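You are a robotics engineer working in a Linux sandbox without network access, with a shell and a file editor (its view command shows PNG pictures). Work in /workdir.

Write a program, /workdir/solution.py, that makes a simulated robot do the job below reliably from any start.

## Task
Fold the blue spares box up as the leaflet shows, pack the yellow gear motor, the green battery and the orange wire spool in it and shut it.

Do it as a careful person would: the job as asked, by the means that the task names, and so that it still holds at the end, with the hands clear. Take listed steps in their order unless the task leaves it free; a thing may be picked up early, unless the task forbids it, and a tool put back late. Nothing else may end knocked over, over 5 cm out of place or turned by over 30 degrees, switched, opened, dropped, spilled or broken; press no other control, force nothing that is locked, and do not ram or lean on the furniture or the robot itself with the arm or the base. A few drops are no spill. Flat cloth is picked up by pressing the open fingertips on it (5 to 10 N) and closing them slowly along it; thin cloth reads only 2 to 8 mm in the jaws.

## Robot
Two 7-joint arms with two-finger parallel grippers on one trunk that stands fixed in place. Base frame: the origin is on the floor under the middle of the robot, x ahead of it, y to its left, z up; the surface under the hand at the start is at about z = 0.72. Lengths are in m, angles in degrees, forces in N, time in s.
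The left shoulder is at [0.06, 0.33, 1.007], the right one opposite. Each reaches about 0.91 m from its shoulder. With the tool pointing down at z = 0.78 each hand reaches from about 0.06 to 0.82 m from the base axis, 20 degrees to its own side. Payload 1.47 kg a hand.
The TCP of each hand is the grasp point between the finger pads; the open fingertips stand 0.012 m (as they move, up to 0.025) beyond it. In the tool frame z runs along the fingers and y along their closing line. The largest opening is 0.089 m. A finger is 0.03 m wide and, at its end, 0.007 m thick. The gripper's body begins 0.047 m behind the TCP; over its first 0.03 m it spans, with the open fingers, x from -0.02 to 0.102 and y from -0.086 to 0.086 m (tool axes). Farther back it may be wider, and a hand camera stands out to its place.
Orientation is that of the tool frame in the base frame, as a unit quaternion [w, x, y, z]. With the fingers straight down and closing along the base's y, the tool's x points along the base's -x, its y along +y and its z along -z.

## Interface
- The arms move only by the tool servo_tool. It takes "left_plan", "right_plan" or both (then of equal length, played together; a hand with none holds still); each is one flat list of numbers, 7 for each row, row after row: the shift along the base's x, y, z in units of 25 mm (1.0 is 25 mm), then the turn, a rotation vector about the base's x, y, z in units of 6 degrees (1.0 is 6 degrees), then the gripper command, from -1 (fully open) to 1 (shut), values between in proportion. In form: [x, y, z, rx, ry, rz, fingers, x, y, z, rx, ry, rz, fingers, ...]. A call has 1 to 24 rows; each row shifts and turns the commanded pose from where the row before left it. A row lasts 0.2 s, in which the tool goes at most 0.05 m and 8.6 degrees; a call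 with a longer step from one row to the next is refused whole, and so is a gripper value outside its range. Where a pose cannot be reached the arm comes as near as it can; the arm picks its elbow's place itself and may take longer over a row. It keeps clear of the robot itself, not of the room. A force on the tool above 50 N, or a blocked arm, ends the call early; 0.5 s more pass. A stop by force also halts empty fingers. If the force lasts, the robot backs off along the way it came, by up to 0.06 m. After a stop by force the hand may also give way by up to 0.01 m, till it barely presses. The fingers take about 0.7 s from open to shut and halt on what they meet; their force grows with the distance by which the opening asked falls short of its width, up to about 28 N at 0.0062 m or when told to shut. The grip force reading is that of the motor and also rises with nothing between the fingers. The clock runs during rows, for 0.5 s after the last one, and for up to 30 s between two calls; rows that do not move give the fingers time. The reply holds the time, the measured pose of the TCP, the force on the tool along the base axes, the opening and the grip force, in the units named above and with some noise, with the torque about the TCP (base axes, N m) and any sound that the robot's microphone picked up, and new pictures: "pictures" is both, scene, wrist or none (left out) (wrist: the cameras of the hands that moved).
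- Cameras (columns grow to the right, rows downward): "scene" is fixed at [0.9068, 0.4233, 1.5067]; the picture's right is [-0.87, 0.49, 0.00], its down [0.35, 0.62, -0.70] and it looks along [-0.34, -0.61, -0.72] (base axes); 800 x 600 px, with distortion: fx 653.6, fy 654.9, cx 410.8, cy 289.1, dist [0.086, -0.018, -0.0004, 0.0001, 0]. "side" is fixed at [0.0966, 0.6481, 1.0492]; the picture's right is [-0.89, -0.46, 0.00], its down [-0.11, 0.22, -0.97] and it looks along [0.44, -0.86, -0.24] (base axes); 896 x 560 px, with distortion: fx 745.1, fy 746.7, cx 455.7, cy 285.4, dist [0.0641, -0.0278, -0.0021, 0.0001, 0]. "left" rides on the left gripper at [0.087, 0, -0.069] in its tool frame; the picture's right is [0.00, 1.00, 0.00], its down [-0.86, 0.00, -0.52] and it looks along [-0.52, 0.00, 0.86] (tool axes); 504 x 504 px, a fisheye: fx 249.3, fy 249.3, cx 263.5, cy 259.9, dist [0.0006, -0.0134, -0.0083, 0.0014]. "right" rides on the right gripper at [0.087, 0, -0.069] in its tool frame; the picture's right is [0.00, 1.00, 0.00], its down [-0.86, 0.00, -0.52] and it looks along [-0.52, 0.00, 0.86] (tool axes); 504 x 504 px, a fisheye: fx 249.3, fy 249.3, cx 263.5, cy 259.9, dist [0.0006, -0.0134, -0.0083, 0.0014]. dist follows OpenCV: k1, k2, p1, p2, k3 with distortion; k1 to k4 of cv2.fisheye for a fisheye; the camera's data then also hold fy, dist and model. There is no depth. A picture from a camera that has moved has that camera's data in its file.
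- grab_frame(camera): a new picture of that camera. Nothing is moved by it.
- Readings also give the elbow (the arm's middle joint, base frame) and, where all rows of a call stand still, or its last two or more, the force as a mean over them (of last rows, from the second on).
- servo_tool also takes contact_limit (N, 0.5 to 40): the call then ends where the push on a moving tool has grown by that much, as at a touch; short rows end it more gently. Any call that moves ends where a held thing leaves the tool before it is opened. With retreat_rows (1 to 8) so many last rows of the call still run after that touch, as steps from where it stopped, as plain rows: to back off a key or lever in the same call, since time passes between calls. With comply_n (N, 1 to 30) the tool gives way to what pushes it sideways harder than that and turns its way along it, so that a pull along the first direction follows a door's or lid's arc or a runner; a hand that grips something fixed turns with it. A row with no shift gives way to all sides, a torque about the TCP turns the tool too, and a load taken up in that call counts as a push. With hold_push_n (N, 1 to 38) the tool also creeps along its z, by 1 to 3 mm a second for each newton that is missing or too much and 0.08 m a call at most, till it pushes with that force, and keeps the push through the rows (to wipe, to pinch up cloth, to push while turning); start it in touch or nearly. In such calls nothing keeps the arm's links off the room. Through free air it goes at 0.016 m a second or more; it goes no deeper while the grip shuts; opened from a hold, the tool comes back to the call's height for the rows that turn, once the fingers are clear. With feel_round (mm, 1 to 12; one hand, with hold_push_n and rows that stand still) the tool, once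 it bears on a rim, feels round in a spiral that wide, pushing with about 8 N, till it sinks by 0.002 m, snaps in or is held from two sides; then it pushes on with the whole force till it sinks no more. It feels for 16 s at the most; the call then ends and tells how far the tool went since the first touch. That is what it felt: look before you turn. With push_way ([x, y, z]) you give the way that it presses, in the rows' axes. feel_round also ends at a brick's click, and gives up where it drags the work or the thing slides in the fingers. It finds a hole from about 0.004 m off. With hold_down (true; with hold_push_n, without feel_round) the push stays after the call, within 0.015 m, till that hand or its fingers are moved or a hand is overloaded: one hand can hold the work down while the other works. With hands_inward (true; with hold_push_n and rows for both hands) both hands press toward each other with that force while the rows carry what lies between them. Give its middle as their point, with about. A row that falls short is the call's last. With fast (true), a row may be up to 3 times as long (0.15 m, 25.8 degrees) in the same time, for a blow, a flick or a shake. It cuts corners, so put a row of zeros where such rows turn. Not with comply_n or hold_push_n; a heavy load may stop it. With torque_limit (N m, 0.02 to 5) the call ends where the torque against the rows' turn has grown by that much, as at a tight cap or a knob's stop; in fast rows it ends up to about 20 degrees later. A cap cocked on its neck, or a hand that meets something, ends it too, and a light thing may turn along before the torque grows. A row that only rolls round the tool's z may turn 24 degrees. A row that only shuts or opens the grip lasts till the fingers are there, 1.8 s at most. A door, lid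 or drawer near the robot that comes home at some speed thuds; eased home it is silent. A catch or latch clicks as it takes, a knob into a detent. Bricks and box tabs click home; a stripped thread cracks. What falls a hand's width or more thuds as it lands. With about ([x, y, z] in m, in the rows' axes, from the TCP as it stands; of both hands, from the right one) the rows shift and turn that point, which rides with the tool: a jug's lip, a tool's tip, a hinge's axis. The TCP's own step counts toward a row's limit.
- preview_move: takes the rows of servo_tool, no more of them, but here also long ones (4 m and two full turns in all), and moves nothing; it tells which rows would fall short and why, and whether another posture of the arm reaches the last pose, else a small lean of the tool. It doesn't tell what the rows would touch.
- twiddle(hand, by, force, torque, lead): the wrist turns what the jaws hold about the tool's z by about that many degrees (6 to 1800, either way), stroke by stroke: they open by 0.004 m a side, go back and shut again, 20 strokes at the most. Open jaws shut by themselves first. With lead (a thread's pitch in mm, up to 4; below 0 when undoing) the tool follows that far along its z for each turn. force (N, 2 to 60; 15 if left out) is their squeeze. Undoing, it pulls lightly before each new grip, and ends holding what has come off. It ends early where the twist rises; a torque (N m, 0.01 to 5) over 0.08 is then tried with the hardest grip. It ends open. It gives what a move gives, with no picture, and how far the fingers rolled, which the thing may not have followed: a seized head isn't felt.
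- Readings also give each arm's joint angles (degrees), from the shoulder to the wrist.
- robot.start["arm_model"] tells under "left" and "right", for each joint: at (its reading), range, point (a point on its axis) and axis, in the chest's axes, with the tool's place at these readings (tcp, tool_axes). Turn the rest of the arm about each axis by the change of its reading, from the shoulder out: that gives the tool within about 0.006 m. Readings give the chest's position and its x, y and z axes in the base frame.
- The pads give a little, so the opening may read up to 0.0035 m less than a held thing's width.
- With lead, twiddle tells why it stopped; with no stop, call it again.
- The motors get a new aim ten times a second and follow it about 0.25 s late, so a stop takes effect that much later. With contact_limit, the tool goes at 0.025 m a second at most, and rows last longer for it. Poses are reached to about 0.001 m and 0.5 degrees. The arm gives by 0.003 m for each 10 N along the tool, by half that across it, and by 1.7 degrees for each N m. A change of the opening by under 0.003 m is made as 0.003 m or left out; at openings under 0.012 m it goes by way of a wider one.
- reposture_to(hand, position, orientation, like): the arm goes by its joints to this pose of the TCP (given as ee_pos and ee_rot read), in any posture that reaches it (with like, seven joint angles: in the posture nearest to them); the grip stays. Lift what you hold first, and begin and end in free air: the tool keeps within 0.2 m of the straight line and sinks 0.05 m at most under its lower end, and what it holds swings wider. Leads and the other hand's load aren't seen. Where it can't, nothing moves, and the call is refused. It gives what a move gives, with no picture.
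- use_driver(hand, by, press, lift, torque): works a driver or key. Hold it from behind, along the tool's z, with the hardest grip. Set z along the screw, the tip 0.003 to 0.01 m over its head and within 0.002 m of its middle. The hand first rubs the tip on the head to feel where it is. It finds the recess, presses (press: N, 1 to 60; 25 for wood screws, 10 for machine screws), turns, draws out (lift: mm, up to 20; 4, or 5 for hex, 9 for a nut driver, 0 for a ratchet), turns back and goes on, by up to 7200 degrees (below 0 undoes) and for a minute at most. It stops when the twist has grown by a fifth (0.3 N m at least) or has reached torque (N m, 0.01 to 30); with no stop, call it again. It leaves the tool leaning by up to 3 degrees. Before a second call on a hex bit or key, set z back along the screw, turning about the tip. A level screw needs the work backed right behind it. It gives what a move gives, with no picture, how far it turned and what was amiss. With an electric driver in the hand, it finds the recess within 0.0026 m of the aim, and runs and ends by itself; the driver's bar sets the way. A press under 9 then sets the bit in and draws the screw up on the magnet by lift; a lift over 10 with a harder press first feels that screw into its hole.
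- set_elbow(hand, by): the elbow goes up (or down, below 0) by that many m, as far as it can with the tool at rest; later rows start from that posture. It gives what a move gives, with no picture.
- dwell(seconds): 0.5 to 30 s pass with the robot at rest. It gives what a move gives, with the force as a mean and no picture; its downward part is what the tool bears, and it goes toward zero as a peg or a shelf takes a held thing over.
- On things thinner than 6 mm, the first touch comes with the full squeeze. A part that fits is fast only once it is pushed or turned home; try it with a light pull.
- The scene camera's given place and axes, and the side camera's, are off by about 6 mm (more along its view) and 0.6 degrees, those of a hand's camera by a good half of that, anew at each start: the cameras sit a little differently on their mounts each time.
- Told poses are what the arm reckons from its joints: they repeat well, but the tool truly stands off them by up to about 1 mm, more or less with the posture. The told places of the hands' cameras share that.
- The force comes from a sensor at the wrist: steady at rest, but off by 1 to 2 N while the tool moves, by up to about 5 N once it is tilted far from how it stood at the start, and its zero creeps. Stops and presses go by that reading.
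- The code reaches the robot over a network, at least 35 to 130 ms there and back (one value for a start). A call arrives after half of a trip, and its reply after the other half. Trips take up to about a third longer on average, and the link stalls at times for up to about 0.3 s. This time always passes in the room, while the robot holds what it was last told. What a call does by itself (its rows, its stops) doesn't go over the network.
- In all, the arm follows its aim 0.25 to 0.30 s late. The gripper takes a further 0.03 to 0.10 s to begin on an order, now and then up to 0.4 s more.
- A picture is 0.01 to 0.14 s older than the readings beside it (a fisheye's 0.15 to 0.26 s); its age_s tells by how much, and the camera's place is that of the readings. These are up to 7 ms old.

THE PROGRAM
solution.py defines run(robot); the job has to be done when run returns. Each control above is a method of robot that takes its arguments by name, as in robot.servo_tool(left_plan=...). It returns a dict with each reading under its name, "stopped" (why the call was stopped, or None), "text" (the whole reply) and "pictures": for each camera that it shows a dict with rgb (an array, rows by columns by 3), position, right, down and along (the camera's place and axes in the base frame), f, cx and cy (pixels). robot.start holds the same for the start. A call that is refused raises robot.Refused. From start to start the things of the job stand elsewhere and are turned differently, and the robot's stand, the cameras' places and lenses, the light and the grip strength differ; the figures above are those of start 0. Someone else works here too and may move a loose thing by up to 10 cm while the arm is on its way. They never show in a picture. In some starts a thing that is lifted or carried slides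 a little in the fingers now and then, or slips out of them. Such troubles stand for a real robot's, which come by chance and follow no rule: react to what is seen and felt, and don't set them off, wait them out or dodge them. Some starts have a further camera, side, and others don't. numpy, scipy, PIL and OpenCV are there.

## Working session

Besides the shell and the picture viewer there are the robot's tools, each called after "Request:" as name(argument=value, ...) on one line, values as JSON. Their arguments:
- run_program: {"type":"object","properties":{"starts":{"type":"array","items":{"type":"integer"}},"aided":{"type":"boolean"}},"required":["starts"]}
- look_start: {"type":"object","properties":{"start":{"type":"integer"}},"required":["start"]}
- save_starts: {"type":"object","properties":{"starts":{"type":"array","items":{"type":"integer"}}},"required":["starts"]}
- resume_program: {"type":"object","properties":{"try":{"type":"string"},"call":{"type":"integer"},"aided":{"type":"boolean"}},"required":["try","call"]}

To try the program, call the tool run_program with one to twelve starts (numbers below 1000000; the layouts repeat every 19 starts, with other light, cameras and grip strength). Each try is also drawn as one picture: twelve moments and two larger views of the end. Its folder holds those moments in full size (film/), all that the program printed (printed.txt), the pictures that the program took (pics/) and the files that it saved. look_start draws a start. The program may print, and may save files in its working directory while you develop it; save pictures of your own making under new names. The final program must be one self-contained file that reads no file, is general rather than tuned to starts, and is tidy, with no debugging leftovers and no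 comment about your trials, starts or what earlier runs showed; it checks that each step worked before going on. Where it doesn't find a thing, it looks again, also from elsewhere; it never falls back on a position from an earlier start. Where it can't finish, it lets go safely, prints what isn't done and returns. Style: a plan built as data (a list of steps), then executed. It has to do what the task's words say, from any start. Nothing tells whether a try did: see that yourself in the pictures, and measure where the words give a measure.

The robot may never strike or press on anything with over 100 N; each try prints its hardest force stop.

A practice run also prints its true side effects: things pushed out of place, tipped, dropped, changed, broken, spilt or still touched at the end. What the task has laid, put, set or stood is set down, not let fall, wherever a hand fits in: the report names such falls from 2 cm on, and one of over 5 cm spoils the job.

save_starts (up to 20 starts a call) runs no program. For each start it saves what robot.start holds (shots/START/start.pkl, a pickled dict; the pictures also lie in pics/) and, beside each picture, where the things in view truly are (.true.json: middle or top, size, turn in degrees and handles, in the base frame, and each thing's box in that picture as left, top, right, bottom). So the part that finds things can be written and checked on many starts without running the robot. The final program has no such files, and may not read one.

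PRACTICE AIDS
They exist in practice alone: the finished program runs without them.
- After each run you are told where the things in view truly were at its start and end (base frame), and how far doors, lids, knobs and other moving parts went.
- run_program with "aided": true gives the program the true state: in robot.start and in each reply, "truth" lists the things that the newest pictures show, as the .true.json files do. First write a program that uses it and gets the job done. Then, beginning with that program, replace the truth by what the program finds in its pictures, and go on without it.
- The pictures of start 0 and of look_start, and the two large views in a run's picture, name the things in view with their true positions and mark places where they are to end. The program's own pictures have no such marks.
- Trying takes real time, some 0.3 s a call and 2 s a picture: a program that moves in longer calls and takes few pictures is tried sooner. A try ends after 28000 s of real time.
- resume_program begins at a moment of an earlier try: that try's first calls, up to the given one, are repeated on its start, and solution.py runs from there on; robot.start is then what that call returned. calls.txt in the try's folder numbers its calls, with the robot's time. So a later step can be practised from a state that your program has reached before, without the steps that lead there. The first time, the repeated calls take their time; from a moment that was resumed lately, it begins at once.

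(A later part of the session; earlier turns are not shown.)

```bash
cd /workdir && cat src/d_arms.py src/e_choosing.py
```

```text
# ---------------------------------------------------------------- the arms

SHOULDER = {'left': np.array([60.0, 330, 1007]), 'right': np.array([60.0, -330, 1007])}
OTHER = {'left': 'right', 'right': 'left'}
TIP = 24.3
WIDE = 88.8
UPPER_ARM, FOREARM, WRIST_OFFSET, HAND_LENGTH = 297.7, 351.2, 76.0, 247.0 + TIP

# Balls (x, y, z, radius) that cover a shut hand, in its own frame.
HAND_BALLS = np.array([
    (0, 0, -16, 16), (0, 0, -48, 26), (0, 27, -74, 26), (0, -27, -74, 26), (0, 18, -108, 36),
    (0, -18, -108, 36), (-45, 0, -115, 22), (-45, 0, -140, 22), (94, 0, -105, 32), (65, 0, -140, 28),
    (0, 0, -145, 50), (0, 0, -190, 48), (0, 0, -235, 48), (0, 0, -275, 50)], float)
ARM_RADII = np.r_[HAND_BALLS[:, 3], 55, 50, 50, 50, 50, 55, 62, 62]


def nearest_side(point):
    return min(SHOULDER, key=lambda side: norm(point - SHOULDER[side]))


def posture(side, poses):
    """Elbow-up postures for a stack of poses: joint angles, reach to spare and the covering balls' centres."""
    along, camera = poses[..., :3, 2], poses[..., :3, 0]
    flange = poses[..., :3, 3] - HAND_LENGTH * along - SHOULDER[side]
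    forearm = unit(flange)
    for _ in range(4):
        outward = unit(forearm - dot(forearm, along)[..., None] * along)
        wrist = flange - WRIST_OFFSET * outward
        ahead, span = unit(wrist * (1, 1, 0)), norm(wrist)
        slope = bearing(wrist[..., 2], dot(wrist, ahead))
        upper, lower = (slope + sign * np.degrees(np.arccos(np.clip((a * a + span ** 2 - b * b) / (2 * a * span), -1, 1)))
                        for sign, a, b in ((-1, UPPER_ARM, FOREARM), (1, FOREARM, UPPER_ARM)))
        pitch = lower + 12.75
        forearm = sin(pitch)[..., None] * ahead + cos(pitch)[..., None] * Z
    elbow = UPPER_ARM * (sin(upper)[..., None] * ahead + cos(upper)[..., None] * Z)
    level, bend = np.cross(Z, ahead), unit(np.cross(forearm, along))
    sign = 1 if side == 'right' else -1
    joints = np.stack([
        sign * bearing(ahead[..., 0], ahead[..., 1]), upper - 10.16, 0 * span, pitch - upper + 10.16,
        sign * bearing(dot(level, bend), dot(np.cross(level, bend), forearm)),
        np.degrees(np.arccos(np.clip(dot(forearm, along), -1, 1))),
        sign * bearing(dot(outward, camera), dot(np.cross(outward, camera), along))], -1)
    links = [wrist - back * forearm for back in (0, 60, 120, 180, 240, 300)] + [elbow, 0.7 * elbow]
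    balls = np.concatenate([carry(poses, HAND_BALLS[:, :3]), np.stack(links, -2) + SHOULDER[side]], -2)
    return joints, UPPER_ARM + FOREARM - span, balls


class Hand:
    """One arm. Its poses and forces are given in `frame`; `roll` tells how the hand is turned over."""

    def __init__(self, rig, side):
        self.rig, self.side = rig, side
        self.frame = self.roll = SAME
        self.zero = np.zeros(3)
        self.gap = self.opening()
        self.aim = self.held_at = self.measured()
        self.relief = None    # the opening and the poses by which the hand lets go of what it holds

    def use(self, frame=SAME, flipped=False):
        self.frame, self.roll = frame, roll_for(frame, flipped)

    def reading(self, name):
        return np.array(self.rig.reply[f'{self.side}_{name}'], float)

    def opening(self):
        return 1000 * float(self.reading('finger_gap'))

    def measured(self):
        pose = shift(*1000 * self.reading('ee_pos'))
        pose[:3, :3] = Rotation.from_quat(np.roll(self.reading('ee_rot'), -1)).as_matrix()
        return pose @ shift(z=TIP)

    def local(self, pose):
        return inv(self.frame) @ pose @ self.roll

    def point(self, corner=0):
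        """Where the fingertips' point at `corner` along the tool's x is."""
        return (self.local(self.measured()) @ shift(corner))[:3, 3]

    def push(self):
        name = 'mean force' if f'{self.side}_mean force' in self.rig.reply else 'ft_force'
        return self.reading(name)

    def tare(self):
        self.zero = self.push()

    def force(self):
        return (self.push() - self.zero) @ self.frame[:3, :3]

    def move(self, *poses, step=40, rest=0, gap=None, **options):
        """Go through the poses in straight lines. Tells whether a touch ended the way early."""
        self.gap = self.gap if gap is None else gap
        grip = 1 - 2 * self.gap / WIDE
        rows, aims, last = [], [], self.aim @ shift(z=-TIP)
        for pose in poses:
            goal = self.frame @ pose @ self.roll @ shift(z=-TIP)
            way = goal[:3, 3] - last[:3, 3]
            spin = Rotation.from_matrix(goal[:3, :3] @ last[:3, :3].T).as_rotvec(degrees=True)
            count = int(max(norm(way) / step, norm(spin) / 8) + 0.999) or 1
            for _ in range(count):
                last = shift(*way / count) @ turn(spin, 1 / count, last[:3, 3]) @ last
                rows.append([*way / count / 25, *spin / count / 6, grip])
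                aims.append(last)
        rows += [[0] * 6 + [grip]] * rest
        aims += [last] * rest
        for first in range(0, len(rows), 24):
            plan = [float(value) for row in rows[first:first + 24] for value in row]
            stopped = self.rig.call('servo_tool', **{self.side + '_plan': plan}, **options)['stopped']
            self.aim = self.measured() if stopped else aims[first:first + 24][-1] @ shift(z=TIP)
            if stopped and 'contact_limit' in options:
                return True
            if stopped:
                raise Setback(f'the {self.side} arm was stopped: {stopped}')
        return False

    def nudge(self, x=0, y=0, z=0, **options):
        return self.move(shift(x, y, z) @ self.local(self.aim), **options)

    def fly(self, pose):
        """Go through free air to a pose, in the elbow-up posture."""
        goal = self.frame @ pose @ self.roll
        like = posture(self.side, goal)[0]
        centre = goal @ shift(z=-TIP)
        stopped = self.rig.call('reposture_to', hand=self.side, position=(centre[:3, 3] / 1000).tolist(), like=like.tolist(),
                                orientation=np.roll(Rotation.from_matrix(goal[:3, :3]).as_quat(), 1).tolist())['stopped']
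        self.aim = self.measured()
        if stopped:
            raise Setback(f'the {self.side} arm was stopped: {stopped}')


def roll_for(frame, flipped):
    """The hand is the same turned by half a turn or mirrored, but for the side that its camera is on."""
    return (MIRROR_Y if np.linalg.det(frame) < 0 else SAME) @ (HALF_TURN if flipped else SAME)


class Rig:
    """The robot, with its last reply and its two hands."""

    def __init__(self, robot):
        self.robot, self.reply = robot, robot.start
        self.clicks = 0
        self.hands = {side: Hand(self, side) for side in SHOULDER}

    def call(self, control, **arguments):
        try:
            self.reply = getattr(self.robot, control)(**arguments)
        except self.robot.Refused as reason:
            raise Setback(f'{control} was refused: {reason}') from None
        self.clicks += sum(line.count('click') for line in re.findall('heard:.*', self.reply['text']))
        return self.reply

    def wait(self, seconds):
        self.call('dwell', seconds=seconds)


# ---------------------------------------------------------------- choosing hands and places

@dataclass
class Step:
    """A step of the plan. It is done in one of its `frames` on the box, which may be mirrored."""
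    name: str
    work: object
    frames: list
    way: list                                    # poses that the working hand passes
    hold: tuple = None                           # x, y and force with which the other hand holds the box down
    assist: list = None                          # poses that the other hand passes toward the end
    folds: dict = field(default_factory=dict)    # for each crease, the angle that it should keep and by how much it may miss
    meanwhile: dict = field(default_factory=dict)  # angles that other creases take while the step is done
    clicks: int = 0                              # how many tabs have to click home
    part: str = None                             # what the working hand has to fetch

    def result(self, shape):
        return {**shape, **{name: angles[0] for name, angles in self.folds.items()}}


def above(pose, shape):
    return shift(z=max(0, hover_height(shape) - pose[2, 3])) @ pose


def comfort(room, side, poses):
    """How easily an arm takes each run of poses (1 with ease, 0 barely), and where its balls then are."""
    joints, spare, balls = posture(side, poses)
    elbow, pitch, roll = (joints[..., k] for k in (3, 5, 6))
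    margins = [spare / 45, (170 - elbow) / 20, (pitch - 10) / 20, (168 - abs(roll)) / 20, (180 - abs(roll - roll[..., :1])) / 20,
               (room.clearance(balls[..., 0, :], room.free) - 8) / 12,
               (room.clearance(balls, room.open) - ARM_RADII)[..., 1:].min(-1) / 25,
               (balls[..., :len(HAND_BALLS), 0] - HAND_BALLS[:, 3] - 120).min(-1) / 30,
               (balls[..., 1] - ARM_RADII - room.wall).min(-1) / 40]
    return np.min(margins, (0, -1)), balls


def least_gap(first, second):
    """Between an arm in some poses and the other arm in some poses, given by their balls."""
    radii = [np.tile(np.float32(ARM_RADII + 10 * (ARM_RADII > 49)), balls.shape[-3]) for balls in (first, second)]
    a, b = (np.float32(balls.reshape(*balls.shape[:-3], len(sizes), 3)) for balls, sizes in zip((first, second), radii))
    squares = dot(a, a)[..., None] + dot(b, b)[..., None, :] - 2 * a @ np.swapaxes(b, -1, -2)
    return (np.sqrt(np.maximum(squares, 0)) - radii[0][:, None] - radii[1]).min((-1, -2))


def stands(step, shape, frame):
    """The poses in which a leaning hand can hold the box down without touching its walls."""
    poses = np.array([tool((*step.hold[:2], CARD + 2 * abs(sin(camera))), toward + camera, 30, toward, 15 * cos(camera))
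                      for toward in range(0, 360, 45) for camera in range(0, 360, 90)])
    walls = np.concatenate([folded({**state, **step.meanwhile}, np.r_[RIM[:, :3], FACES]) for state in (shape, step.result(shape))])
    balls = carry(frame @ poses @ roll_for(frame, False), HAND_BALLS[:, :3])
    gaps = (norm(balls[:, :, None] - walls[walls[:, 2] > 8]).min(-1, initial=999) - HAND_BALLS[:, 3]).min(-1)
    return poses[gaps >= min(-3, gaps.max())]


def choices(step, shape, room, places):
    """Each way of doing a step, with its merit, its best stand and whether its assisting hand is flipped at each place."""
    for index, frame in enumerate(step.frames):
        at = (places @ frame)[:, None]
        rolls = np.array([roll_for(frame, flipped) for flipped in (False, True)])
        way = np.array([above(step.way[0], shape), above(step.way[-1], step.result(shape)), *step.way])
        holds = stands(step, shape, frame) if step.hold else None
        for side in SHOULDER:
            if step.hold:
                hold_ease, hold_balls = comfort(room, OTHER[side], (at @ holds @ rolls[0])[:, :, None])
            if step.assist:
                help_ease, help_balls = comfort(room, OTHER[side], at[:, None] @ np.array(step.assist) @ rolls[:, None])
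            for flipped, roll in enumerate(rolls):
                merit, balls = comfort(room, side, at @ way @ roll)
                stand = helper_flipped = [None] * len(places)
                if room.parts.get(step.part) is not None:
                    spot = room.parts[step.part]
                    merit = np.minimum(merit, posture(side, tool(spot))[1] / 45)
                if step.hold:
                    ease = np.minimum(hold_ease, merit[:, None] + 0.1 * np.minimum(hold_ease, 2))
                    rows, columns = np.nonzero(ease > 0)
                    ease[rows, columns] = np.minimum(ease[rows, columns], least_gap(balls[rows], hold_balls[rows, columns]) / 25 + 0.4)
                    merit, stand = np.minimum(merit, ease.max(1)), holds[ease.argmax(1)]
                if step.assist:
                    ease = np.minimum(help_ease, least_gap(balls[:, None, -1:], help_balls) / 25 + 0.8)
                    merit, helper_flipped = np.minimum(merit, ease.max(1)), ease.argmax(1)
                yield (index, side, flipped), merit, stand, helper_flipped


def merits(steps, shape, room, places, every=1):
    """How well the steps, or every so many of them, can be done at each place."""
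    shapes = list(itertools.accumulate(steps, lambda before, step: step.result(before), initial=shape))
    return np.clip([np.max([merit for _, merit, _, _ in choices(step, before, room, places)], 0)
                    for step, before in list(zip(steps, shapes))[::every]], -1, 1)


def plan_slide(steps, shape, room, place, grips):
    """The grip and the places along the way that slide the box to where the steps go best, or None if it is there."""
    offsets = [20 * np.arange(min(0, (low - now) // 20), max(0, (high - now) // 20) + 1)
               for now, low, high in zip(place[:2, 3], (room.edge + 60, -150), (620, 450))]
    places = np.array([[shift(x, y) for y in offsets[1]] for x in offsets[0]])[:, :, None] \
        @ place @ np.array([turn(Z, 7.5 * k) for k in range(48)])
    start = (np.abs(offsets[0]).argmin(), np.abs(offsets[1]).argmin(), 0)
    rim = folded(shape, RIM[::4])
    clear, resting = (np.array([room.clearance(carry(row, rim), plan).min(-1) for row in places]) for plan in (room.open, room.free))
    toll = np.where(clear > min(0, clear[start]) - 4, 1 + np.maximum(0, 5 - clear / 4) ** 2, np.inf)
    lengths = norm(np.moveaxis(np.indices((3, 3, 3)) - 1, 0, -1))

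    def around(costs):
        return np.pad(np.pad(costs, ((0, 0), (0, 0), (1, 1)), 'wrap'), ((1, 1), (1, 1), (0, 0)), constant_values=np.inf)

    routes = {}
    for (index, grip), side, flipped in itertools.product(enumerate(grips), SHOULDER, (0, 1)):
        poses = (places @ grip @ roll_for(grip, flipped))[..., None, :, :]
        if comfort(room, side, poses[start])[0] > 0:
            ease = np.array([comfort(room, side, row)[0] for row in poses])
            price = np.where(ease > 0, toll + 4 * np.maximum(0, 1 - ease), np.inf)
            costs = np.full(toll.shape, np.inf)
            costs[start] = 0
            for _ in range(60):
                costs = np.minimum(costs, price + ndimage.grey_erosion(around(costs), structure=-lengths)[1:-1, 1:-1, 1:-1])
            routes[index, side, flipped] = costs
    if not routes:
        return None
    cost = np.min(list(routes.values()), 0)
    nodes = np.argwhere((resting > 8) & np.isfinite(cost))
    nodes = np.r_[[start], nodes[((nodes - start) % 2 == 0).all(1)]]
    for every, count in ((4, 120), (1, 1)):
        table = merits(steps, shape, room, places[tuple(nodes.T)], every)
        effort = cost[tuple(nodes.T)]
        ranking = 1.5 * table[0] + table.min(0) + table.mean(0) - 0.001 * effort - 0.2 * (effort > 0)
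        nodes = nodes[np.argsort(-ranking)[:count]]
    node = tuple(nodes[0])
    grip = min(routes, key=lambda key: routes[key][node])
    path, costs = [], around(routes[grip])
    while node != start:
        path.insert(0, places[node])
        i, j, k = node
        move = np.unravel_index((costs[i:i + 3, j:j + 3, k:k + 3] + lengths + 1e9 * (lengths == 0)).argmin(), (3, 3, 3))
        node = (i + move[0] - 1, j + move[1] - 1, (k + move[2] - 1) % 48)
    return (*grip, path) if path else None
```

```bash
cd /workdir && cat src/f_job.py
```

```text
# ---------------------------------------------------------------- the job

class Job:
    """What is known about the box, and the looks and moves that all steps share."""

    def __init__(self, robot):
        self.rig = Rig(robot)
        self.hands = self.rig.hands
        self.cameras = {name: Camera() for name in ('scene', 'left', 'right')}
        self.place, self.shape, self.room = shift(450, 50, 720), {}, None
        self.hover = hover_height(self.shape)
        self.packed = []

    def view(self, name):
        return View(self.cameras[name], self.rig.robot.grab_frame(camera=name)['pictures'][name])

    def middle(self):
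        points = carry(self.place, folded(self.shape, RIM))
        return np.r_[(points.min(0) + points.max(0))[:2] / 2, self.place[2, 3]]

    def withdraw(self, hand):
        """Let go and rise clear of the box."""
        hand.use()
        if hand.relief:
            gap, poses, hand.relief = *hand.relief, None
            if gap:
                hand.move(rest=3, gap=gap)
            hand.move(*poses, step=10)
        rise = self.place[2, 3] + self.hover - hand.measured()[2, 3]
        if rise > 5:
            hand.nudge(z=rise, step=30, rest=1)
        hand.aim = hand.measured()

    def park(self, hand, away=330):
        """Wait beside the box, looking at it. A wall may be close on the right."""
        self.withdraw(hand)
        x, y, table = self.middle()
        sign = np.sign(SHOULDER[hand.side][1])
        pose = tool((np.clip(x - 20, 330, 420), np.clip(y + sign * away, -310, 580), table + 250), 0, 22, sign * 90)
        if norm(hand.aim[:3, 3] - pose[:3, 3]) > 30:
            hand.fly(pose)

    def look_down(self, hand, spot, camera):
        """A picture from above a point of the table, with the hand's camera turned by so much from straight ahead."""
        shoulder = SHOULDER[hand.side]
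        pose = tool(spot + max(215, self.hover) * Z, bearing(*(spot - shoulder)[:2]) + camera, corner=87)
        out = (pose[:3, 3] - shoulder) * (1, 1, 0)
        hand.use()
        hand.fly(shift(*-unit(out) * max(0, norm(out) - 590)) @ pose)
        hand.move(rest=1)
        return self.view(hand.side)

    def survey(self):
        """Find the flat blank, feel the table's height, set the cameras right by the blank and map the table."""
        for hand in self.hands.values():
            hand.move(rest=1, gap=0)
            self.park(hand)
        self.place = search([self.view(name) for name in self.cameras], {}, self.place[2, 3], range(0, 360, 5))
        for hand in self.hands.values():
            self.park(hand)
        views, middle = [self.view(name) for name in self.cameras], self.middle()
        for side, hand in self.hands.items():
            views += [self.look_down(hand, middle + y * Y, camera) for y, camera in ((0, -90), (-150, 0), (150, 0), (0, 90))]
            if side == nearest_side(middle):
                hand.move(tool(middle + 30 * Z, bearing(*hand.aim[:2, 0])), rest=2)
                if not hand.nudge(z=-55, step=3, contact_limit=4):
                    raise Setback('no table was felt under the blank')
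                table = hand.point()[2] - CARD
            self.park(hand)
        self.place = search(views, {}, table, range(0, 360, 3))
        self.place = fit(views, self.place, {}, cameras=list(self.cameras.values()), reaches=(12, 8, 5, 3, 2, 2))[0]
        if not all(self.matches([view], self.place, {}, 0) for view in views) or not self.matches(views, self.place, {}, 1000):
            self.cameras = {name: Camera() for name in self.cameras}
            raise Setback('the pictures do not agree on where the blank lies')
        self.room = Room(views, self.place)

    def matches(self, views, place, shape, least):
        borne_out, gainsaid = agreement(views, place, shape)
        return borne_out >= least and gainsaid <= 0.3 * borne_out + 15

    def guess_shape(self, views, place, step):
        """After a step its creases may stand at any angle; those that it aimed at are the likeliest."""
        aimed = step.result(self.shape)

        def likelihood(shape):
            surprise = sum(abs(shape[name] - angle) for name, angle in aimed.items())
            return sum(view.overlap(place, shape) for view in views) - 25 * surprise ** 0.5

        names = [name for name, (_, slack) in step.folds.items() if slack]
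        scans = [np.linspace(-24 * ('ear' in name), 108, (45, 28, 10)[len(names) - 1]) for name in names]
        guesses = [{**aimed, **dict(zip(names, angles))} for angles in itertools.product(*scans)]
        return max(aimed, {**dict.fromkeys(aimed, 0), **self.shape}, *guesses, key=likelihood)

    def look(self, step=None):
        """From the sides: where the box is and, after a step, how its creases stand."""
        for away in (330, 420, 270):
            for hand in self.hands.values():
                self.park(hand, away)
            self.rig.wait(0.5)
            views = [self.view(name) for name in self.cameras]
            for lost in (False, True):
                shape = step.result(self.shape) if step else self.shape
                place = search(views, shape, self.place[2, 3], range(0, 360, 4)) if lost else self.place
                place = fit(views, place, shape, reaches=(10, 6, 4))[0]
                shape = self.guess_shape(views, place, step) if step else shape
                place, shape = fit(views, place, shape, list(shape), reaches=(5, 3, 2, 2))
                if self.matches(views, place, shape, 120):
                    moved = [*(step.folds if step else ()), 'back wall', 'lid']
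                    self.place = place
                    self.shape = {name: shape[name] if name in moved else self.shape[name] for name in shape}
                    self.hover = hover_height(self.shape)
                    return
        raise Setback('the box is not to be made out')

    def sight(self, hand):
        """See with a hand's own camera that nobody has moved the box."""
        views = [self.view(hand.side)]
        if not self.matches(views, *fit(views, self.place, self.shape, list(self.shape), reaches=(8, 5, 3, 2)), 0):
            raise Setback('the box is not where it was')

    def approach(self, hand, frame, flipped, pose, gap=0):
        """Fly to above a pose in a frame on the box."""
        hand.use(self.place @ frame, flipped)
        hand.fly(above(pose, self.shape))
        hand.move(rest=2, gap=gap)
        hand.tare()
        if not self.hands[OTHER[hand.side]].relief:
            self.sight(hand)

    def descend(self, hand, pose):
        """Down to a pose that should be free, slowly from the height of the walls on."""
        hand.move(shift(z=max(0, WALL + 12 - pose[2, 3])) @ pose, step=25)
        if hand.move(pose, step=5, contact_limit=6):
            raise Setback('something is in the way')

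    def hold_down(self, hand, stand, newtons):
        """Press the box on the table, giving way to the sideways force that builds up."""
        self.descend(hand, shift(z=7) @ stand)
        if not hand.move(shift(z=-7) @ stand, step=2, contact_limit=3):
            raise Setback('the box was not felt under the holding hand')
        hand.relief = 0, [shift(z=newtons / 2.6 + 3) @ hand.aim]
        for share in (0.4, 0.75, 1, 1):
            hand.nudge(*hand.force()[:2] / 1.6 * (share > 0.4), rest=3, hold_push_n=share * newtons, hold_down=True, push_way=[0, 0, -1])
        hand.held_at = hand.measured()

    def follow(self, hand, holder):
        """Shift a hand's frame by as much as the box has slid under the holding hand."""
        hand.frame = shift(*(holder.measured() - holder.held_at)[:2, 3]) @ hand.frame
        holder.held_at = holder.measured()

    def pinch(self, hand, pose, gap):
        """Shut the fingers on a wall."""
        self.descend(hand, pose)
        hand.relief = gap, []
        hand.move(rest=5, gap=0)
        if hand.opening() > 8:
            raise Setback('the fingers did not shut on the wall')

    def slide(self, steps):
        """Take the box by a standing side and slide it to where the steps go best."""
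        frames = [frame for name, frame in SIDES.items() if self.shape.get(name, 0) > 72]
        grip = shift(z=15 * bool(self.packed)) @ SIDE_GRIP
        plan = plan_slide(steps, self.shape, self.room, self.place, [frame @ grip for frame in frames])
        if plan:
            index, side, flipped, path = plan
            hand = self.hands[side]
            self.park(self.hands[OTHER[side]], 900)
            self.approach(hand, frames[index], flipped, grip, 34)
            self.pinch(hand, grip, 34)
            poses = [inv(hand.frame) @ place @ frames[index] @ grip for place in path]
            hand.move(*[shift(z=1.5) @ pose for pose in [grip] + poses], poses[-1], step=22, rest=1)
            self.place = path[-1]
            self.withdraw(hand)
            self.look()

    def attempt(self, step, later, failed):
        """One go at a step, in the best way that has not failed yet. `failed` takes note of the way."""
        def best():
            options = [(min(merit[0], 1.5) - 0.5 * failed.count(key), key, stand[0], flipped[0])
                       for key, merit, stand, flipped in choices(step, self.shape, self.room, self.place[None])]
            return max(options, key=lambda option: option[0])

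        if best()[0] < 0.45:
            self.slide([step] + later)
        _, key, stand, helper_flipped = best()
        failed.append(key)
        index, side, flipped = key
        frame, worker, helper = step.frames[index], self.hands[side], self.hands[OTHER[side]]
        self.hover = max(self.hover, hover_height(step.result(self.shape)))
        try:
            if step.hold:
                self.approach(helper, frame, False, stand)
                self.hold_down(helper, stand, step.hold[2])
            step.work(self, Crew(step, frame, worker, flipped, helper, helper_flipped))
        finally:
            for hand in (worker, helper):
                self.withdraw(hand)


@dataclass
class Crew:
    """Which hand does what in a step, and in which frame on the box."""
    step: Step
    frame: np.ndarray
    worker: Hand
    flipped: bool
    helper: Hand
    helper_flipped: bool
```

```bash
cd /workdir && cat src/g_folding.py
```

```text
# ---------------------------------------------------------------- folding

def hinge(x, y, outward):
    """A frame on a crease, with x pointing out over its flap."""
    return shift(x, y) @ turn(Z, outward)


SIDES = {'right side': hinge(81.5, 0, 0), 'left side': MIRROR_X @ hinge(81.5, 0, 0)}
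SIDE_GRIP = tool((0, 0, 18), 90)


def finger(out, up):
    """Upright shut fingers whose inner corner is at a place in a crease's frame."""
    return tool((out, 0, up), 0, 1.5, 180, -15)


def behind_flap(angle, width, lever):
    """The fingers behind a flap that stands at an angle: first against its edge, then on its back."""
    c, s = cos(angle), sin(angle)
    if angle <= 90:
        return finger((width - 3) * c + 1.5 * s, max(4, 1.5 + width * s - (width - lever)))
    return finger(lever * c + 1.5 * s, 1.5 + lever * s - 1.5 * c)


def lift_edge(job, crew, width, push, top):
    """Press the fingers against the edge of a flap that lies on the table, and lift it by friction to the angle `top`."""
    hand = crew.worker
    job.descend(hand, finger(width + 8, 6))
    hand.move(rest=2)
    hand.tare()
    if not hand.move(finger(width + 8, -6), step=2, contact_limit=4):
        raise Setback('no table was felt beside the flap')
    hand.frame = shift(z=hand.point(-15)[2]) @ hand.frame
    aim, grip = np.array([width + 3.0, 0]), max(push, 9)
    for _ in range(10):
        hand.move(finger(*aim), step=3, rest=2)
        force = hand.force()[::2]
        if force[0] > grip - 1.5:
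            break
        aim += -min(3.5, (grip - force[0]) / 1.5), np.clip((force[1] - 1) / 3.5, -0.7, 1)
    else:
        raise Setback('the edge of the flap was not felt')
    pivot, angle = hand.point(-15)[::2] - (width, 0), 0
    for count in range(40):
        stride = 3 if count < 2 else 4 + width / 22
        wanted = grip if count < 2 else np.interp(angle, (25, 50), (push, max(0.4 * push, min(push, 4))))
        heading = angle + np.degrees(stride / width / 2)
        out = np.array([cos(angle), sin(angle)])
        aim += stride * np.array([-sin(heading), cos(heading)]) - out * np.clip((wanted - force @ out) / 2, -2, 2)
        hand.move(finger(*aim), step=stride / 2 + 0.1, rest=2)
        force, angle = hand.force()[::2], bearing(*hand.point(-15)[::2] - pivot)
        if norm(force) < 0.7:
            raise Setback('the fingers slipped off the edge of the flap')
        if angle > top:
            job.follow(hand, crew.helper)
            return angle
    raise Setback('the flap does not rise')


def fold_flap(job, crew, width, push, lever, most):
    """Lift a flap and bend it over to the angle `most`, from where it springs back to six tenths of that."""
    hand, (crease, *_) = crew.worker, crew.step.folds
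    job.approach(hand, crew.frame, crew.flipped, crew.step.way[0])
    angle = job.shape.get(crease, 0) - 12
    if angle < 15:
        angle = lift_edge(job, crew, width, push, 45)
    else:
        job.descend(hand, shift(6) @ behind_flap(angle, width, lever))

    def sweep(start, end):
        hand.move(*[behind_flap(a, width, lever) for a in np.linspace(start, end, int(abs(end - start) / 8) + 2)], rest=1)
        return end

    angle = sweep(angle, most + 3)
    for _ in range(5):
        job.follow(hand, crew.helper)
        corner = hand.point(-15)[::2] - (0, 1.5)
        short = most - bearing(*corner) - np.degrees(1.5 / norm(corner))
        if short < 1:
            break
        angle = sweep(angle, angle + min(8, 1.3 * short))
    job.rig.wait(7)
    sweep(angle, 0.5 * most)


def behind_ear(angle, off=0):
    """The fingers behind an ear, in a frame on its crease whose y points along the unfolded ear."""
    return tool((turn(Z, angle) @ (16 + off, 30, 9, 1))[:3], 90, 3, 0)


def fold_ear(job, crew, most):
    hand = crew.worker
    job.approach(hand, crew.frame, crew.flipped, crew.step.way[0])
    job.descend(hand, behind_ear(-32, 7))
    hand.move(*[behind_ear(angle) for angle in np.linspace(-32, most, 23)], rest=1)
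    job.rig.wait(6)
    hand.move(*[behind_ear(angle) for angle in np.linspace(most, 80, 9)], behind_ear(80, 3))


def square_side(job, crew):
    """The ears push a side outward as they go in; held upright for a while, it stays so."""
    hand = crew.worker
    job.approach(hand, crew.frame, crew.flipped, SIDE_GRIP, 34)
    job.pinch(hand, shift(2) @ SIDE_GRIP, 34)
    job.rig.wait(5)


ROLL = [(36, 66), (28, 60), (20, 58), (10, 58), (2, 62), (-6, 66), (-14, 63), (-22, 56), (-30, 50), (-42, 46), (-50, 40),
        (-56, 30), (-57, 20), (-56, 12), (-55, 6), (-52, 3)]
ROLL_AT = 42


def on_wall_top(out, up):
    return tool((out, ROLL_AT + 68, up), 90, 20, 90, 15)


def lock_front(job, crew):
    """Roll the front wall over the ears, push its inner wall home, and press the tabs into their slots."""
    hand, helper = crew.worker, crew.helper
    job.approach(hand, crew.frame, crew.flipped, crew.step.way[0])
    lift_edge(job, crew, 87, 4.5, 58)
    hand.move(*[finger(*corner) for corner in ROLL], step=4, rest=2)
    aim = np.array([-47.0, 3])
    for _ in range(14):
        hand.move(finger(*aim), step=2, rest=2)
        job.follow(hand, helper)
        out, _, up = hand.point(15)
        if out > -9.5 or hand.force()[0] < -26:
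            break
        aim += 3, np.clip(4.5 - up, -1, 1)
    if out < -13:
        raise Setback('the inner wall does not go home')
    hand.relief = 0, [hand.frame @ finger(out - 34, aim[1] + up) @ hand.roll for up in (4, 12)]
    hand.move(rest=5, hold_push_n=20, hold_down=True, push_way=[0, 0, -1])
    if job.rig.clicks < crew.step.clicks:
        press_tabs(job, crew)


def press_tabs(job, crew):
    """While one hand keeps the inner wall home, the other presses on the wall's top."""
    hand, helper = crew.worker, crew.helper
    job.park(helper)
    hand.relief = 0, [hand.frame @ shift(-6, 0, 10) @ inv(hand.frame) @ hand.aim]
    helper.use(hand.frame, crew.helper_flipped)
    out = hand.point(15)[0] + 3
    helper.fly(above(on_wall_top(out, 56), job.shape))
    helper.move(on_wall_top(out, 56), step=20, rest=2)
    helper.tare()
    helper.move(on_wall_top(out, 38), step=3, contact_limit=5)
    for _ in range(10):
        if job.rig.clicks >= crew.step.clicks or helper.force()[2] > 36:
            break
        helper.nudge(z=-2.5, rest=2)
    job.withdraw(helper)


BACK = hinge(0, 61.5, 90)


def under_lid(angle, radius, lean=42):
    """Leaning fingers behind the back wall and the lid, at an angle and a distance from the back wall's crease."""
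    return tool((radius * cos(angle) + 1.5 * sin(angle), 0, 1.5 + radius * sin(angle)), 0, lean, 0, -15)


RAISE = [under_lid(*spot) for spot in ((30, 135), (45, 125), (58, 115), (70, 95), (78, 70), (84, 45), (92, 36))]


def fold_back(job, crew):
    """Get the fingers under the lid, lifting its far edge if that lies low, and push the back wall upright."""
    hand, tuck = crew.worker, folded(job.shape, RIM[RIM[:, 0] == RIM[-1, 0]])
    job.approach(hand, crew.frame, crew.flipped, finger(196, 0))
    if tuck[:, 2].max() < 28:
        angle = lift_edge(job, crew, 188, 3.5, 24)
        hand.move(under_lid(angle, 185, 14), under_lid(angle - 2, 176, 30), under_lid(angle - 2, 160), step=8)
    else:
        job.descend(hand, under_lid(5.5, 200, 35))
        hand.move(under_lid(8, 140, 35), step=12)
    hand.relief = 0, [hand.frame @ pose @ hand.roll for pose in (RAISE[2], under_lid(25, 190))]
    if hand.move(*RAISE, step=5, contact_limit=12) and hand.point(-15)[0] > 6:
        raise Setback('the back wall is stuck')
    job.rig.wait(4)
    hand.move(*RAISE[-2:2:-1], step=10)


def on_lid(angle, radius):
    """Upright fingers on the inside of the lid."""
    return tool((radius * cos(angle), 0, CARD + radius * sin(angle)), 180, corner=15)


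def lay_back(job, crew):
    """Lay the lid on the table again, so that its flaps can be folded there."""
    hand = crew.worker
    angle = job.shape['back wall'] + job.shape['lid'] + 12
    job.approach(hand, crew.frame, crew.flipped, on_lid(angle, 140))
    hand.move(*[on_lid(a, 140) for a in np.linspace(angle, min(angle, 35), 6)], on_lid(8, 85), step=15)
    hand.move(on_lid(-3, 80), step=3, contact_limit=7)
    job.rig.wait(8)


def before_tuck(y, up, lean=6):
    """The helping fingers in front of the box, with their near corner at a place of the box's y."""
    return tool((y - 61.5, -22, up), 180, lean, 180, -15)


BACKSTOP = before_tuck(-58, 45, 30)


def backstop(job, crew):
    """Rest the helping hand on the front wall's outer edge, so that the box can be pushed from behind."""
    helper = crew.helper
    job.approach(helper, crew.frame, crew.helper_flipped, BACKSTOP)
    job.descend(helper, shift(z=11) @ BACKSTOP)
    if not helper.move(shift(z=-7) @ BACKSTOP, step=2, contact_limit=4):
        raise Setback('the front wall was not felt')
    helper.relief = 0, [helper.frame @ before_tuck(-100, 62, 30) @ helper.roll]
    helper.nudge(z=-5, rest=1)


def stand_back(job, crew):
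    backstop(job, crew)
    fold_back(job, crew)
```

```bash
cd /workdir && cat src/h_packing.py src/i_plan.py; cat dev/debug.py; cat build.sh
```

```text
# ---------------------------------------------------------------- packing and shutting

GRIP_HEIGHT = 4.5
SLOTS = {name: tool((x, 1.5, GRIP_HEIGHT - 1)) for name, x in zip(PARTS, (-49, 49, 0))}


def locate(job, hand, name):
    """Look down at where a part was last seen, then wherever its colour shows, then all over the table."""
    part, room = PARTS[name], job.room
    lookouts = [room.parts[name], job.place[:3, 3]] + [np.array([x, y, room.table]) for y in (-230, 0, 230)
                                                       for x in (room.edge + 120, room.edge + 330)]
    for count, lookout in enumerate(spot for spot in lookouts if spot is not None):
        view = job.look_down(hand, lookout, (0, 90, -90)[count % 3])
        found = find_part(view, part, lookout)
        spot = found[:3, 3] if found is not None else spot_part([view, job.view('scene')], part, room.table, room.top)
        if spot is not None and (found is None or norm(spot - lookout) > 60):
            found = find_part(job.look_down(hand, spot, 90), part, spot)
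        if found is not None:
            room.parts[name] = found[:3, 3]
            return found
    raise Setback(f'the {name} is nowhere to be seen')


def carrying_way(job, hand, grasps, slot):
    """One of the grasps, and the lowest way from there to above the slot that keeps clear of the lid."""
    lid = carry(job.place, folded(job.shape, np.r_[RIM[::2, :3], FACES]))
    lid = lid[lid[:, 2] > job.room.table + WALL + 5]
    detours = [[]] + [[point] for point in carry(job.place, np.array([(x, y, 0) for x in (-260, 0, 260) for y in (-150, 0)]))]
    options = []
    for grasp, height, detour in itertools.product(grasps, (WALL + 14, hover_height(job.shape)), detours):
        corners = np.array([grasp[:3, 3], *detour, slot[:3, 3]])
        lengths = np.r_[0, np.cumsum(norm(np.diff(corners, axis=0)) + 1)]
        spin = wrap(bearing(*slot[:2, 0]) - bearing(*grasp[:2, 0]))
        way = [shift(*(np.interp(share * lengths[-1], lengths, axis) for axis in (corners - corners[0]).T[:2]), height)
               @ turn(Z, share * spin, corners[0]) @ grasp for share in np.linspace(0, 1, 14)]
        ease, balls = comfort(job.room, hand.side, np.array(way))
        gap = (norm(balls[:, :len(HAND_BALLS), None] - lid).min(-1, initial=999) - np.maximum(HAND_BALLS[:, 3], 45)).min()
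        options.append((min(ease, gap / 15, 0.7) - height / 500 - lengths[-1] / 4000 - abs(spin) / 2000, grasp, way))
    return max(options, key=lambda option: option[0])[1:]


def lower(hand, pose, slack):
    """Set down what the hand holds. It may be borne up to `slack` above the pose."""
    if not hand.move(shift(z=-10) @ pose, step=3, contact_limit=3) or hand.point()[2] > pose[2, 3] + slack:
        raise Setback('the part does not come to rest where it should')


def pack(job, crew):
    hand, name = crew.worker, crew.step.part
    part, seat = PARTS[name], SLOTS[name] @ roll_for(SAME, crew.flipped)
    job.park(crew.helper, 900)
    found = locate(job, hand, name)
    grasp, way = carrying_way(job, hand, [found @ tool((0, 0, GRIP_HEIGHT), grip) for grip in part.grips], job.place @ seat)
    hand.fly(shift(z=hover_height(job.shape)) @ grasp)
    for height in (80, 45):
        hand.move(shift(z=height) @ grasp, rest=2, gap=part.length + 15)
        again = find_part(job.view(hand.side), part, found[:3, 3])
        if again is None or norm(again[:3, 3] - found[:3, 3]) > 25:
            raise Setback(f'the {name} is not where it was')
        found = again
        grasp = min((found @ tool((0, 0, GRIP_HEIGHT), grip) for grip in part.grips), key=lambda pose: norm(pose[:3, 0] - grasp[:3, 0])) \
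            if len(part.grips) == 2 else shift(*found[:3, 3] - grasp[:3, 3] + GRIP_HEIGHT * Z) @ grasp
    hand.move(shift(z=35) @ grasp, rest=1)
    if hand.move(grasp, step=4, contact_limit=4) and hand.point()[2] > grasp[2, 3] + 6:
        raise Setback(f'the fingers do not go round the {name}')
    hand.relief = part.length + 8, []
    hand.move(rest=5, gap=0)
    if not -7 < hand.opening() - part.length < 3:
        raise Setback(f'the fingers did not shut on the {name}')
    way[0] = shift(z=way[0][2, 3] - grasp[2, 3]) @ grasp
    try:
        hand.move(way[0], step=12)
        hand.move(*way[1:], step=25, rest=2)
        job.sight(hand)
        hand.move(shift(z=WALL + 10) @ job.place @ seat, step=25, rest=1)
        lower(hand, job.place @ seat, 8)
    except Setback:
        job.rig.wait(1)
        if hand.opening() > part.length / 2:
            hand.nudge(z=way[0][2, 3] - hand.point()[2], step=12)
            nearest = np.argmin([norm(pose[:3, 3] - hand.point()) for pose in way])
            hand.move(*way[nearest::-1], step=25, rest=1)
            lower(hand, grasp, 30)
        else:
            job.room.parts[name] = hand.point() * (1, 1, 0) + job.room.table * Z
        raise
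    job.room.parts[name] = (job.place @ seat)[:3, 3] * (1, 1, 0) + job.room.table * Z


def lies_inside(job, name):
    """Whether a part lies in the box near its slot, clear of where the lid's flaps come down."""
    part, hand = PARTS[name], job.hands[nearest_side(job.place[:3, 3])]
    for camera in (0, 90):
        found = find_part(job.look_down(hand, job.place[:3, 3], camera), part, job.place[:3, 3])
        if found is not None:
            ends = carry(inv(job.place) @ found, part.length / 2 * np.array([-Y, Y]))
            middle = ends.mean(0)
            return abs(middle[0] - SLOTS[name][0, 3]) < 7 and abs(middle[1] - 3) < 12 and (len(part.grips) > 2 or abs(ends[0, 0] - middle[0]) < 8)
    return False


def over_lid(angle):
    """The fingers on the lid, with the back wall upright and the lid folded to an angle."""
    lean = 35 - 0.27 * angle
    spot = turn(Y, -angle, (0, 0, 42.5)) @ (1.5 + max(0, -30 * cos(angle + lean)), 22, 42.5 + 63, 1)
    return tool(spot[:3], 0, lean, 0, -15)


SWING = [shift(y=22) @ under_lid(*spot, 35) for spot in zip([10, *np.linspace(15, 90, 10)], [175, *np.linspace(127, 105, 10)])] \
    + [over_lid(angle) for angle in range(4, 69, 8)]


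def shut(job, crew):
    """Swing the lid over against a backstop, stroke the tuck in behind the front wall, and press the lid home."""
    hand, guide = crew.worker, crew.helper
    backstop(job, crew)
    job.approach(hand, crew.frame, crew.flipped, SWING[0])
    job.descend(hand, SWING[0])
    hand.move(*SWING[1:11], step=12)
    hand.relief = 0, [hand.frame @ pose @ hand.roll for pose in [*SWING[-1:4:-1], SWING[0]]]
    for poses in (SWING[11:16], SWING[16:]):
        if hand.move(*poses, step=4, contact_limit=9):
            raise Setback('the wings do not go in')
    guide.move(before_tuck(-66, 52, 30), before_tuck(-80, 58))
    guide.move(*[before_tuck(*spot) for spot in ((-71, 58), (-65, 51), (-58, 47), (-51, 46.5))], step=3, rest=2)
    hand.move(over_lid(74), over_lid(80), step=3, rest=2)
    for _ in range(8):
        if hand.point(-15)[2] < over_lid(79)[2, 3] + 15 * sin(14) or hand.force()[2] > 9:
            break
        hand.nudge(-0.4, 0, -2, rest=2)
    guide.nudge(-12, 0, 2, rest=1)
    for _ in range(10):
        if hand.force()[2] > 16:
            break
        hand.nudge(-0.4, 0, -3, rest=2)
    if hand.point(15)[2] > WALL + 3:
        raise Setback('the tuck does not go in')
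    job.rig.wait(6)
    hand.relief = 0, [shift(z=up) @ hand.aim for up in range(2, 22, 2)]
    for side in (hand, guide):
        job.withdraw(side)
    job.rig.wait(10)


# ---------------------------------------------------------------- the plan

def flap_step(crease, frame, width, push, lever, most, slack, hold, others=(), meanwhile=()):
    way = [finger(width + 8, 0), behind_flap(90, width, lever), behind_flap(most, width, lever)]
    return Step(f'fold the {crease}', partial(fold_flap, width=width, push=push, lever=lever, most=most), [frame], way, hold,
                folds={crease: (0.595 * most, slack), **dict(others)}, meanwhile=dict(meanwhile))


HALVES = {'right': SAME, 'left': MIRROR_X}
ENDS = {'front': (MIRROR_Y, 154), 'back': (SAME, 170)}
BACKS = [across @ BACK for across in HALVES.values()]
BACK_WAY = [under_lid(5.5, 200, 35), RAISE[0], RAISE[-1]]
BACK_UP = {'back wall': (45, 20), 'lid': (13, 30)}
LID_FLAT = {'back wall': 0, 'lid': 0}

SIDE_STEPS = [flap_step(f'{half} side', SIDES[f'{half} side'], 40, 13, 30, 147.5, 13, (-108, 0, 30),
                        {f'{half} {end} ear': (-20, None) for end in ENDS}) for half in HALVES]
LATER_STEPS = [
    *[Step(f'fold the {half} {end} ear in', partial(fold_ear, most=most), [across @ along @ shift(82, 58.5)],
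           [behind_ear(angle) for angle in (-32, 60, most)], (-100, -88, 30),
           folds={f'{half} {end} ear': (90, 25), f'{half} side': (84, None)})
      for end, (along, most) in ENDS.items() for half, across in HALVES.items()],
    *[Step(f'square the {name}', square_side, [frame], [SIDE_GRIP], folds={name: (88, 8)}) for name, frame in SIDES.items()],
    Step('roll the front wall over and lock it', lock_front, [across @ hinge(-ROLL_AT, -61.5, -90) for across in HALVES.values()],
         [finger(95, 0), finger(-6, 66), finger(-57, 20), finger(-39, 4)], (-97, ROLL_AT - 14, 36), [on_wall_top(-6, 44)],
         {'front wall': (90, 10), 'wall top': (85, 90), 'inner wall': (95, 90)}, clicks=2),
    Step('fold the back wall up', fold_back, [BACK], [finger(196, 0), *BACK_WAY], (-69, 0, 25), folds=BACK_UP,
         meanwhile={'back wall': 90, 'lid': 18}),
    Step('lay the lid back', lay_back, [BACK], [on_lid(75, 140), on_lid(0, 80)], (-70, 0, 25),
         folds={'back wall': (6, 12), 'lid': (6, 12)}),
    *[flap_step(f'{half} wing', across @ hinge(77, 171, 0), 32, 15, 24, 156, 9, (-96, -4, 34), meanwhile=LID_FLAT)
      for half, across in HALVES.items()],
    flap_step('tuck', hinge(0, 215.5, 90), 34.2, 17, 24, 100, 15, (-68, 0, 34), meanwhile=LID_FLAT),
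    Step('stand the back wall up again', stand_back, BACKS, BACK_WAY, assist=[BACKSTOP], folds=BACK_UP),
    *[Step(f'pack the {name}', pack, [SAME], [slot], part=name) for name, slot in SLOTS.items()],
    Step('shut the lid', shut, BACKS, [SWING[0], SWING[10], over_lid(80)],
         assist=[BACKSTOP, before_tuck(-51, 46.5)], folds={'back wall': (90, 12), 'lid': (90, 12), 'tuck': (88, None)}),
]


def perform(job, step, later):
    """Do a step and see that it worked, with a few more goes if it did not."""
    failed, job.rig.clicks = [], 0
    for _ in range(4):
        trouble = None
        try:
            job.attempt(step, later, failed)
        except Setback as setback:
            trouble = str(setback)
        job.look(step)
        if step.clicks:
            trouble = None if job.rig.clicks >= step.clicks else trouble or 'the tabs did not click home'
        if step.part:
            trouble = None if lies_inside(job, step.part) else trouble or f'the {step.part} does not lie in its place'
            job.packed += [step.part] * (not trouble)
        trouble = trouble or next((f'the {name} stands at {job.shape[name]:.0f} degrees'
                                   for name, (angle, slack) in step.folds.items() if slack and abs(job.shape[name] - angle) > slack), None)
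        if not trouble:
            return
        print(f'{step.name}: {trouble}')
    raise Setback(trouble)


def find_blank(job):
    for tries_left in (2, 1, 0):
        try:
            return job.survey()
        except Setback as setback:
            print(f'find the blank: {setback}')
            if not tries_left:
                raise


def run(robot):
    job = Job(robot)
    plan = SIDE_STEPS + LATER_STEPS
    try:
        find_blank(job)
        plan[:2] = sorted(SIDE_STEPS, key=lambda step: -merits([step], {}, job.room, job.place[None]).item())
        while plan:
            perform(job, plan[0], plan[1:])
            plan.pop(0)
    except Setback as setback:
        print(f'Stopped because {setback}. Not done:', '; '.join(step.name for step in plan))

# ======== development harness (not part of the final program)
import pickle, time, os, traceback, zlib
np.set_printoptions(suppress=True,linewidth=220,precision=1)
class D: truth={}; fresh=set(); calls=0; t=0; job=None; log=[]; nlook=0; pics=[]
def note(*a): D.log.append('%4d %5.0f '%(D.calls,D.t)+' '.join(str(x) for x in a)); open('log.txt','a').write(D.log[-1]+'\n')
def short(n): return ''.join(w[0] for w in n.split()).upper() if ' ' in n else n
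def absorb(o):
    t=o.get('truth')
    if t:
        t=t['things'] if isinstance(t,dict) else t
        for x in t:
            n=x['name'].replace('blue spares box ','').replace('lid wing','wing').replace('lid flap','tuck'); D.truth[n]=x; D.fresh.add(n)
    if o.get('time_s') is not None: D.t=o['time_s']
class Spy:
    def __init__(s,r): s.r=r; s.start=r.start; s.Refused=r.Refused; absorb(r.start)
    def __getattr__(s,n):
        def f(**k):
            D.calls+=1
            try: o=getattr(s.r,n)(**k)
            except s.r.Refused as e: note('REFUSED',n,str(e)[:200]); raise
            if n!='grab_frame': D.fresh=set()
            else: D.pics.append((D.calls,k['camera']))
            absorb(o)
            for l in o['text'].split('\n'):
                if 'heard' in l or 'short' in l: note('   >>',l[:160])
            if o.get('stopped') and 'as much as was asked' not in str(o['stopped']): note('   !!',str(o['stopped'])[:140])
            if n=='servo_tool' and TRACE and D.job:
                for h in D.job.hands.values():
                    if h.side+'_plan' in k:
                        old=D.job.rig.reply; D.job.rig.reply=o
                        open('trace.txt','a').write('%d %.1f %s %d c-%s c+%s F%s g%.1f %s\n'%(D.calls,D.t,h.side[0],len(k[h.side+'_plan'])//7,h.point(-15),h.point(15),h.force(),h.opening(),'STOP' if o['stopped'] else '')); D.job.rig.reply=old
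            return o
        return f
def truth_place():
    T=D.truth
    if 'blue spares box' not in D.fresh: return None
    A=[(0,0)]; B=[T['blue spares box']['centre'][:2]]
    for k,v in {'front wall':(0,-61.5),'back wall':(0,61.5),'left side':(-81.5,0),'right side':(81.5,0)}.items():
        if k in D.fresh: A.append(v); B.append(T[k]['pivot'][:2])
    A=np.array(A,float); B=np.array(B)*1000; a=A-A.mean(0); b=B-B.mean(0)
    yaw=bearing((a*b).sum(),(a[:,0]*b[:,1]-a[:,1]*b[:,0]).sum()) if len(A)>2 else T['blue spares box']['yaw']; R=turn(Z,yaw)
    return shift(*(B.mean(0)-R[:2,:2]@A.mean(0)),720.0)@R
def xyyaw(p): return np.array([*p[:3,3],bearing(p[0,0],p[1,0])])
def err(job):
    p=truth_place(); return '' if p is None else 'err%s'%xyyaw(inv(p)@job.place)
def angles(job):
    return ' '.join('%s %.0f'%(short(n),a)+('/%.0f%s'%(D.truth[n]['now'],'' if n in D.fresh else '?') if n in D.truth else '') for n,a in job.shape.items())
def wrapm(cls,name,after,before=None):
    f=getattr(cls,name)
    def g(s,*a,**k):
        if before: before(s,*a,**k)
        r=f(s,*a,**k); after(s,r,*a,**k); return r
    setattr(cls,name,g)
def keep(kind,job,before):
    open('looks.pkl','ab').write(pickle.dumps(dict(kind=kind,call=D.calls,pics=D.pics[-3:],before=before,place=job.place,shape=job.shape,truth={n:D.truth[n] for n in D.fresh},tplace=truth_place())))
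def pre(s,*a,**k): D.before=(s.place,dict(s.shape),list(a[0].folds) if a and isinstance(a[0],Step) else ())
wrapm(Job,'look',lambda s,r,*a:(note('  look',xyyaw(s.place),err(s),D.agree,angles(s)),keep('look',s,D.before)),pre)
wrapm(Job,'sight',lambda s,r,h,*a,**k:(note('  over',h.side,D.agree,np.int32(h.reading('joint angles'))),keep('over',s,D.before)),pre)
_find_part=find_part
def find_part(view,part,near):
    f=_find_part(view,part,near); n=[k for k,v in PARTS.items() if v is part][0]; t=D.truth.get(n)
    note('  part',n[:6],f if f is None else xyyaw(f)[[0,1,3]],t and (np.array(t['centre'])*1000,t.get('yaw')),'' if n in D.fresh else '?'); return f
wrapm(Job,'survey',lambda s,r:note('survey',xyyaw(s.place),err(s),D.agree,'edge',s.room.edge,'wall',s.room.wall))
_agreement=agreement
def agreement(*a): D.agree=_agreement(*a).astype(int); return D.agree
_plan_slide=plan_slide
def plan_slide(steps,shape,room,place,grips):
    t=time.time(); p=_plan_slide(steps,shape,room,place,grips)
    note('  slide',p and (p[:3],len(p[3]),xyyaw(p[3][-1]),merits(steps,shape,room,p[3][-1][None])[:,0]),'%.1fs'%(time.time()-t)); return p
_Crew=Crew
def Crew(step,frame,worker,flipped,helper,hf):
    note('  crew',worker.side,'flip' if flipped else '','mirror' if np.linalg.det(frame)<0 else '','merit',merits([step],D.job.shape,D.job.room,D.job.place[None])[0],step.hold and helper.local(helper.aim)[:3,2],'hflip' if hf else '','hold F',helper.force() if step.hold else '')
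    return _Crew(step,frame,worker,flipped,helper,hf)
class Halt(Exception): pass
_perform=perform
def perform(job,step,later):
    state={k:v for k,v in vars(job).items() if k not in('rig','hands')}
    if not os.path.exists('room.pkl'): open('room.pkl','wb').write(zlib.compress(pickle.dumps({k:(np.float16(v) if k=='to_tall' else v) for k,v in vars(job.room).items()}),1))
    state['room']=None; state['cameras']={k:vars(c) for k,c in job.cameras.items()}; state['plan']=[s.name for s in [step]+later]; state['parts']=job.room.parts
    pickle.dump(state,open('state_%d.pkl'%D.calls,'wb'))
    note('STEP',step.name)
    if step.name==STOP or D.count==MAXSTEPS: raise Halt
    D.count+=1
    _perform(job,step,later)
_print=print
def print(*a): note('PRINT',*a); _print(*a)
_run=run; _init=Job.__init__
def init(s,r): _init(s,r); D.job=s
Job.__init__=init
def run(robot):
    D.count=0; t=time.time(); spy=Spy(robot)
    try:
        if RESUME:
            d,n=min(RESUME,key=lambda r:abs(D.t-[float(l.split()[1]) for l in open(f'/workdir/runs/{r[0]}/log.txt') if ' STEP ' in l and int(l.split()[0])==r[1]][0])); note('resume',d,n); D.calls=n; job=Job(spy); st=pickle.load(open(f'/workdir/runs/{d}/state_{n}.pkl','rb'))
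            for k,c in st.pop('cameras').items(): vars(job.cameras[k]).update(c)
            names=st.pop('plan'); parts=st.pop('parts'); vars(job).update(st); job.room=Room.__new__(Room)
            vars(job.room).update(pickle.loads(zlib.decompress(open(f'/workdir/runs/{d}/room.pkl','rb').read()))); job.room.to_tall=np.float32(job.room.to_tall); job.room.parts=parts; job.room.wall=getattr(job.room,'wall',-630)
            job.hover=hover_height(job.shape)
            for h in job.hands.values(): h.gap=0
            every=SIDE_STEPS+LATER_STEPS; plan=[s for s in every if s.name in names or s.name[:-6] in names] if len(names)<len(every)-1 else [s for n in names for s in every if s.name==n]
            plan+=[s for s in every[max(i for i,s in enumerate(every) if s.name in names)+1:]]
            try:
                while plan: perform(job,plan[0],plan[1:]); plan.pop(0)
            except Setback as e: print('Stopped',e)
        else: _run(spy)
    except Halt: pass
    except Exception: note(traceback.format_exc()); _print(traceback.format_exc()[-600:])
    note('END real %.0f'%(time.time()-t))
#!/bin/bash
# ./build.sh            -> final program;  ./build.sh dev "STOP=...;..." -> with harness
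cd /workdir; cat src/*.py > solution.py
if [ "$1" = dev ]; then echo -e "\nSTOP=None; MAXSTEPS=99; RESUME=None; TRACE=True\n$2" >> solution.py; cat dev/debug.py >> solution.py; fi
python3 -c "import ast;ast.parse(open('/workdir/solution.py').read())" && wc -l solution.py
```

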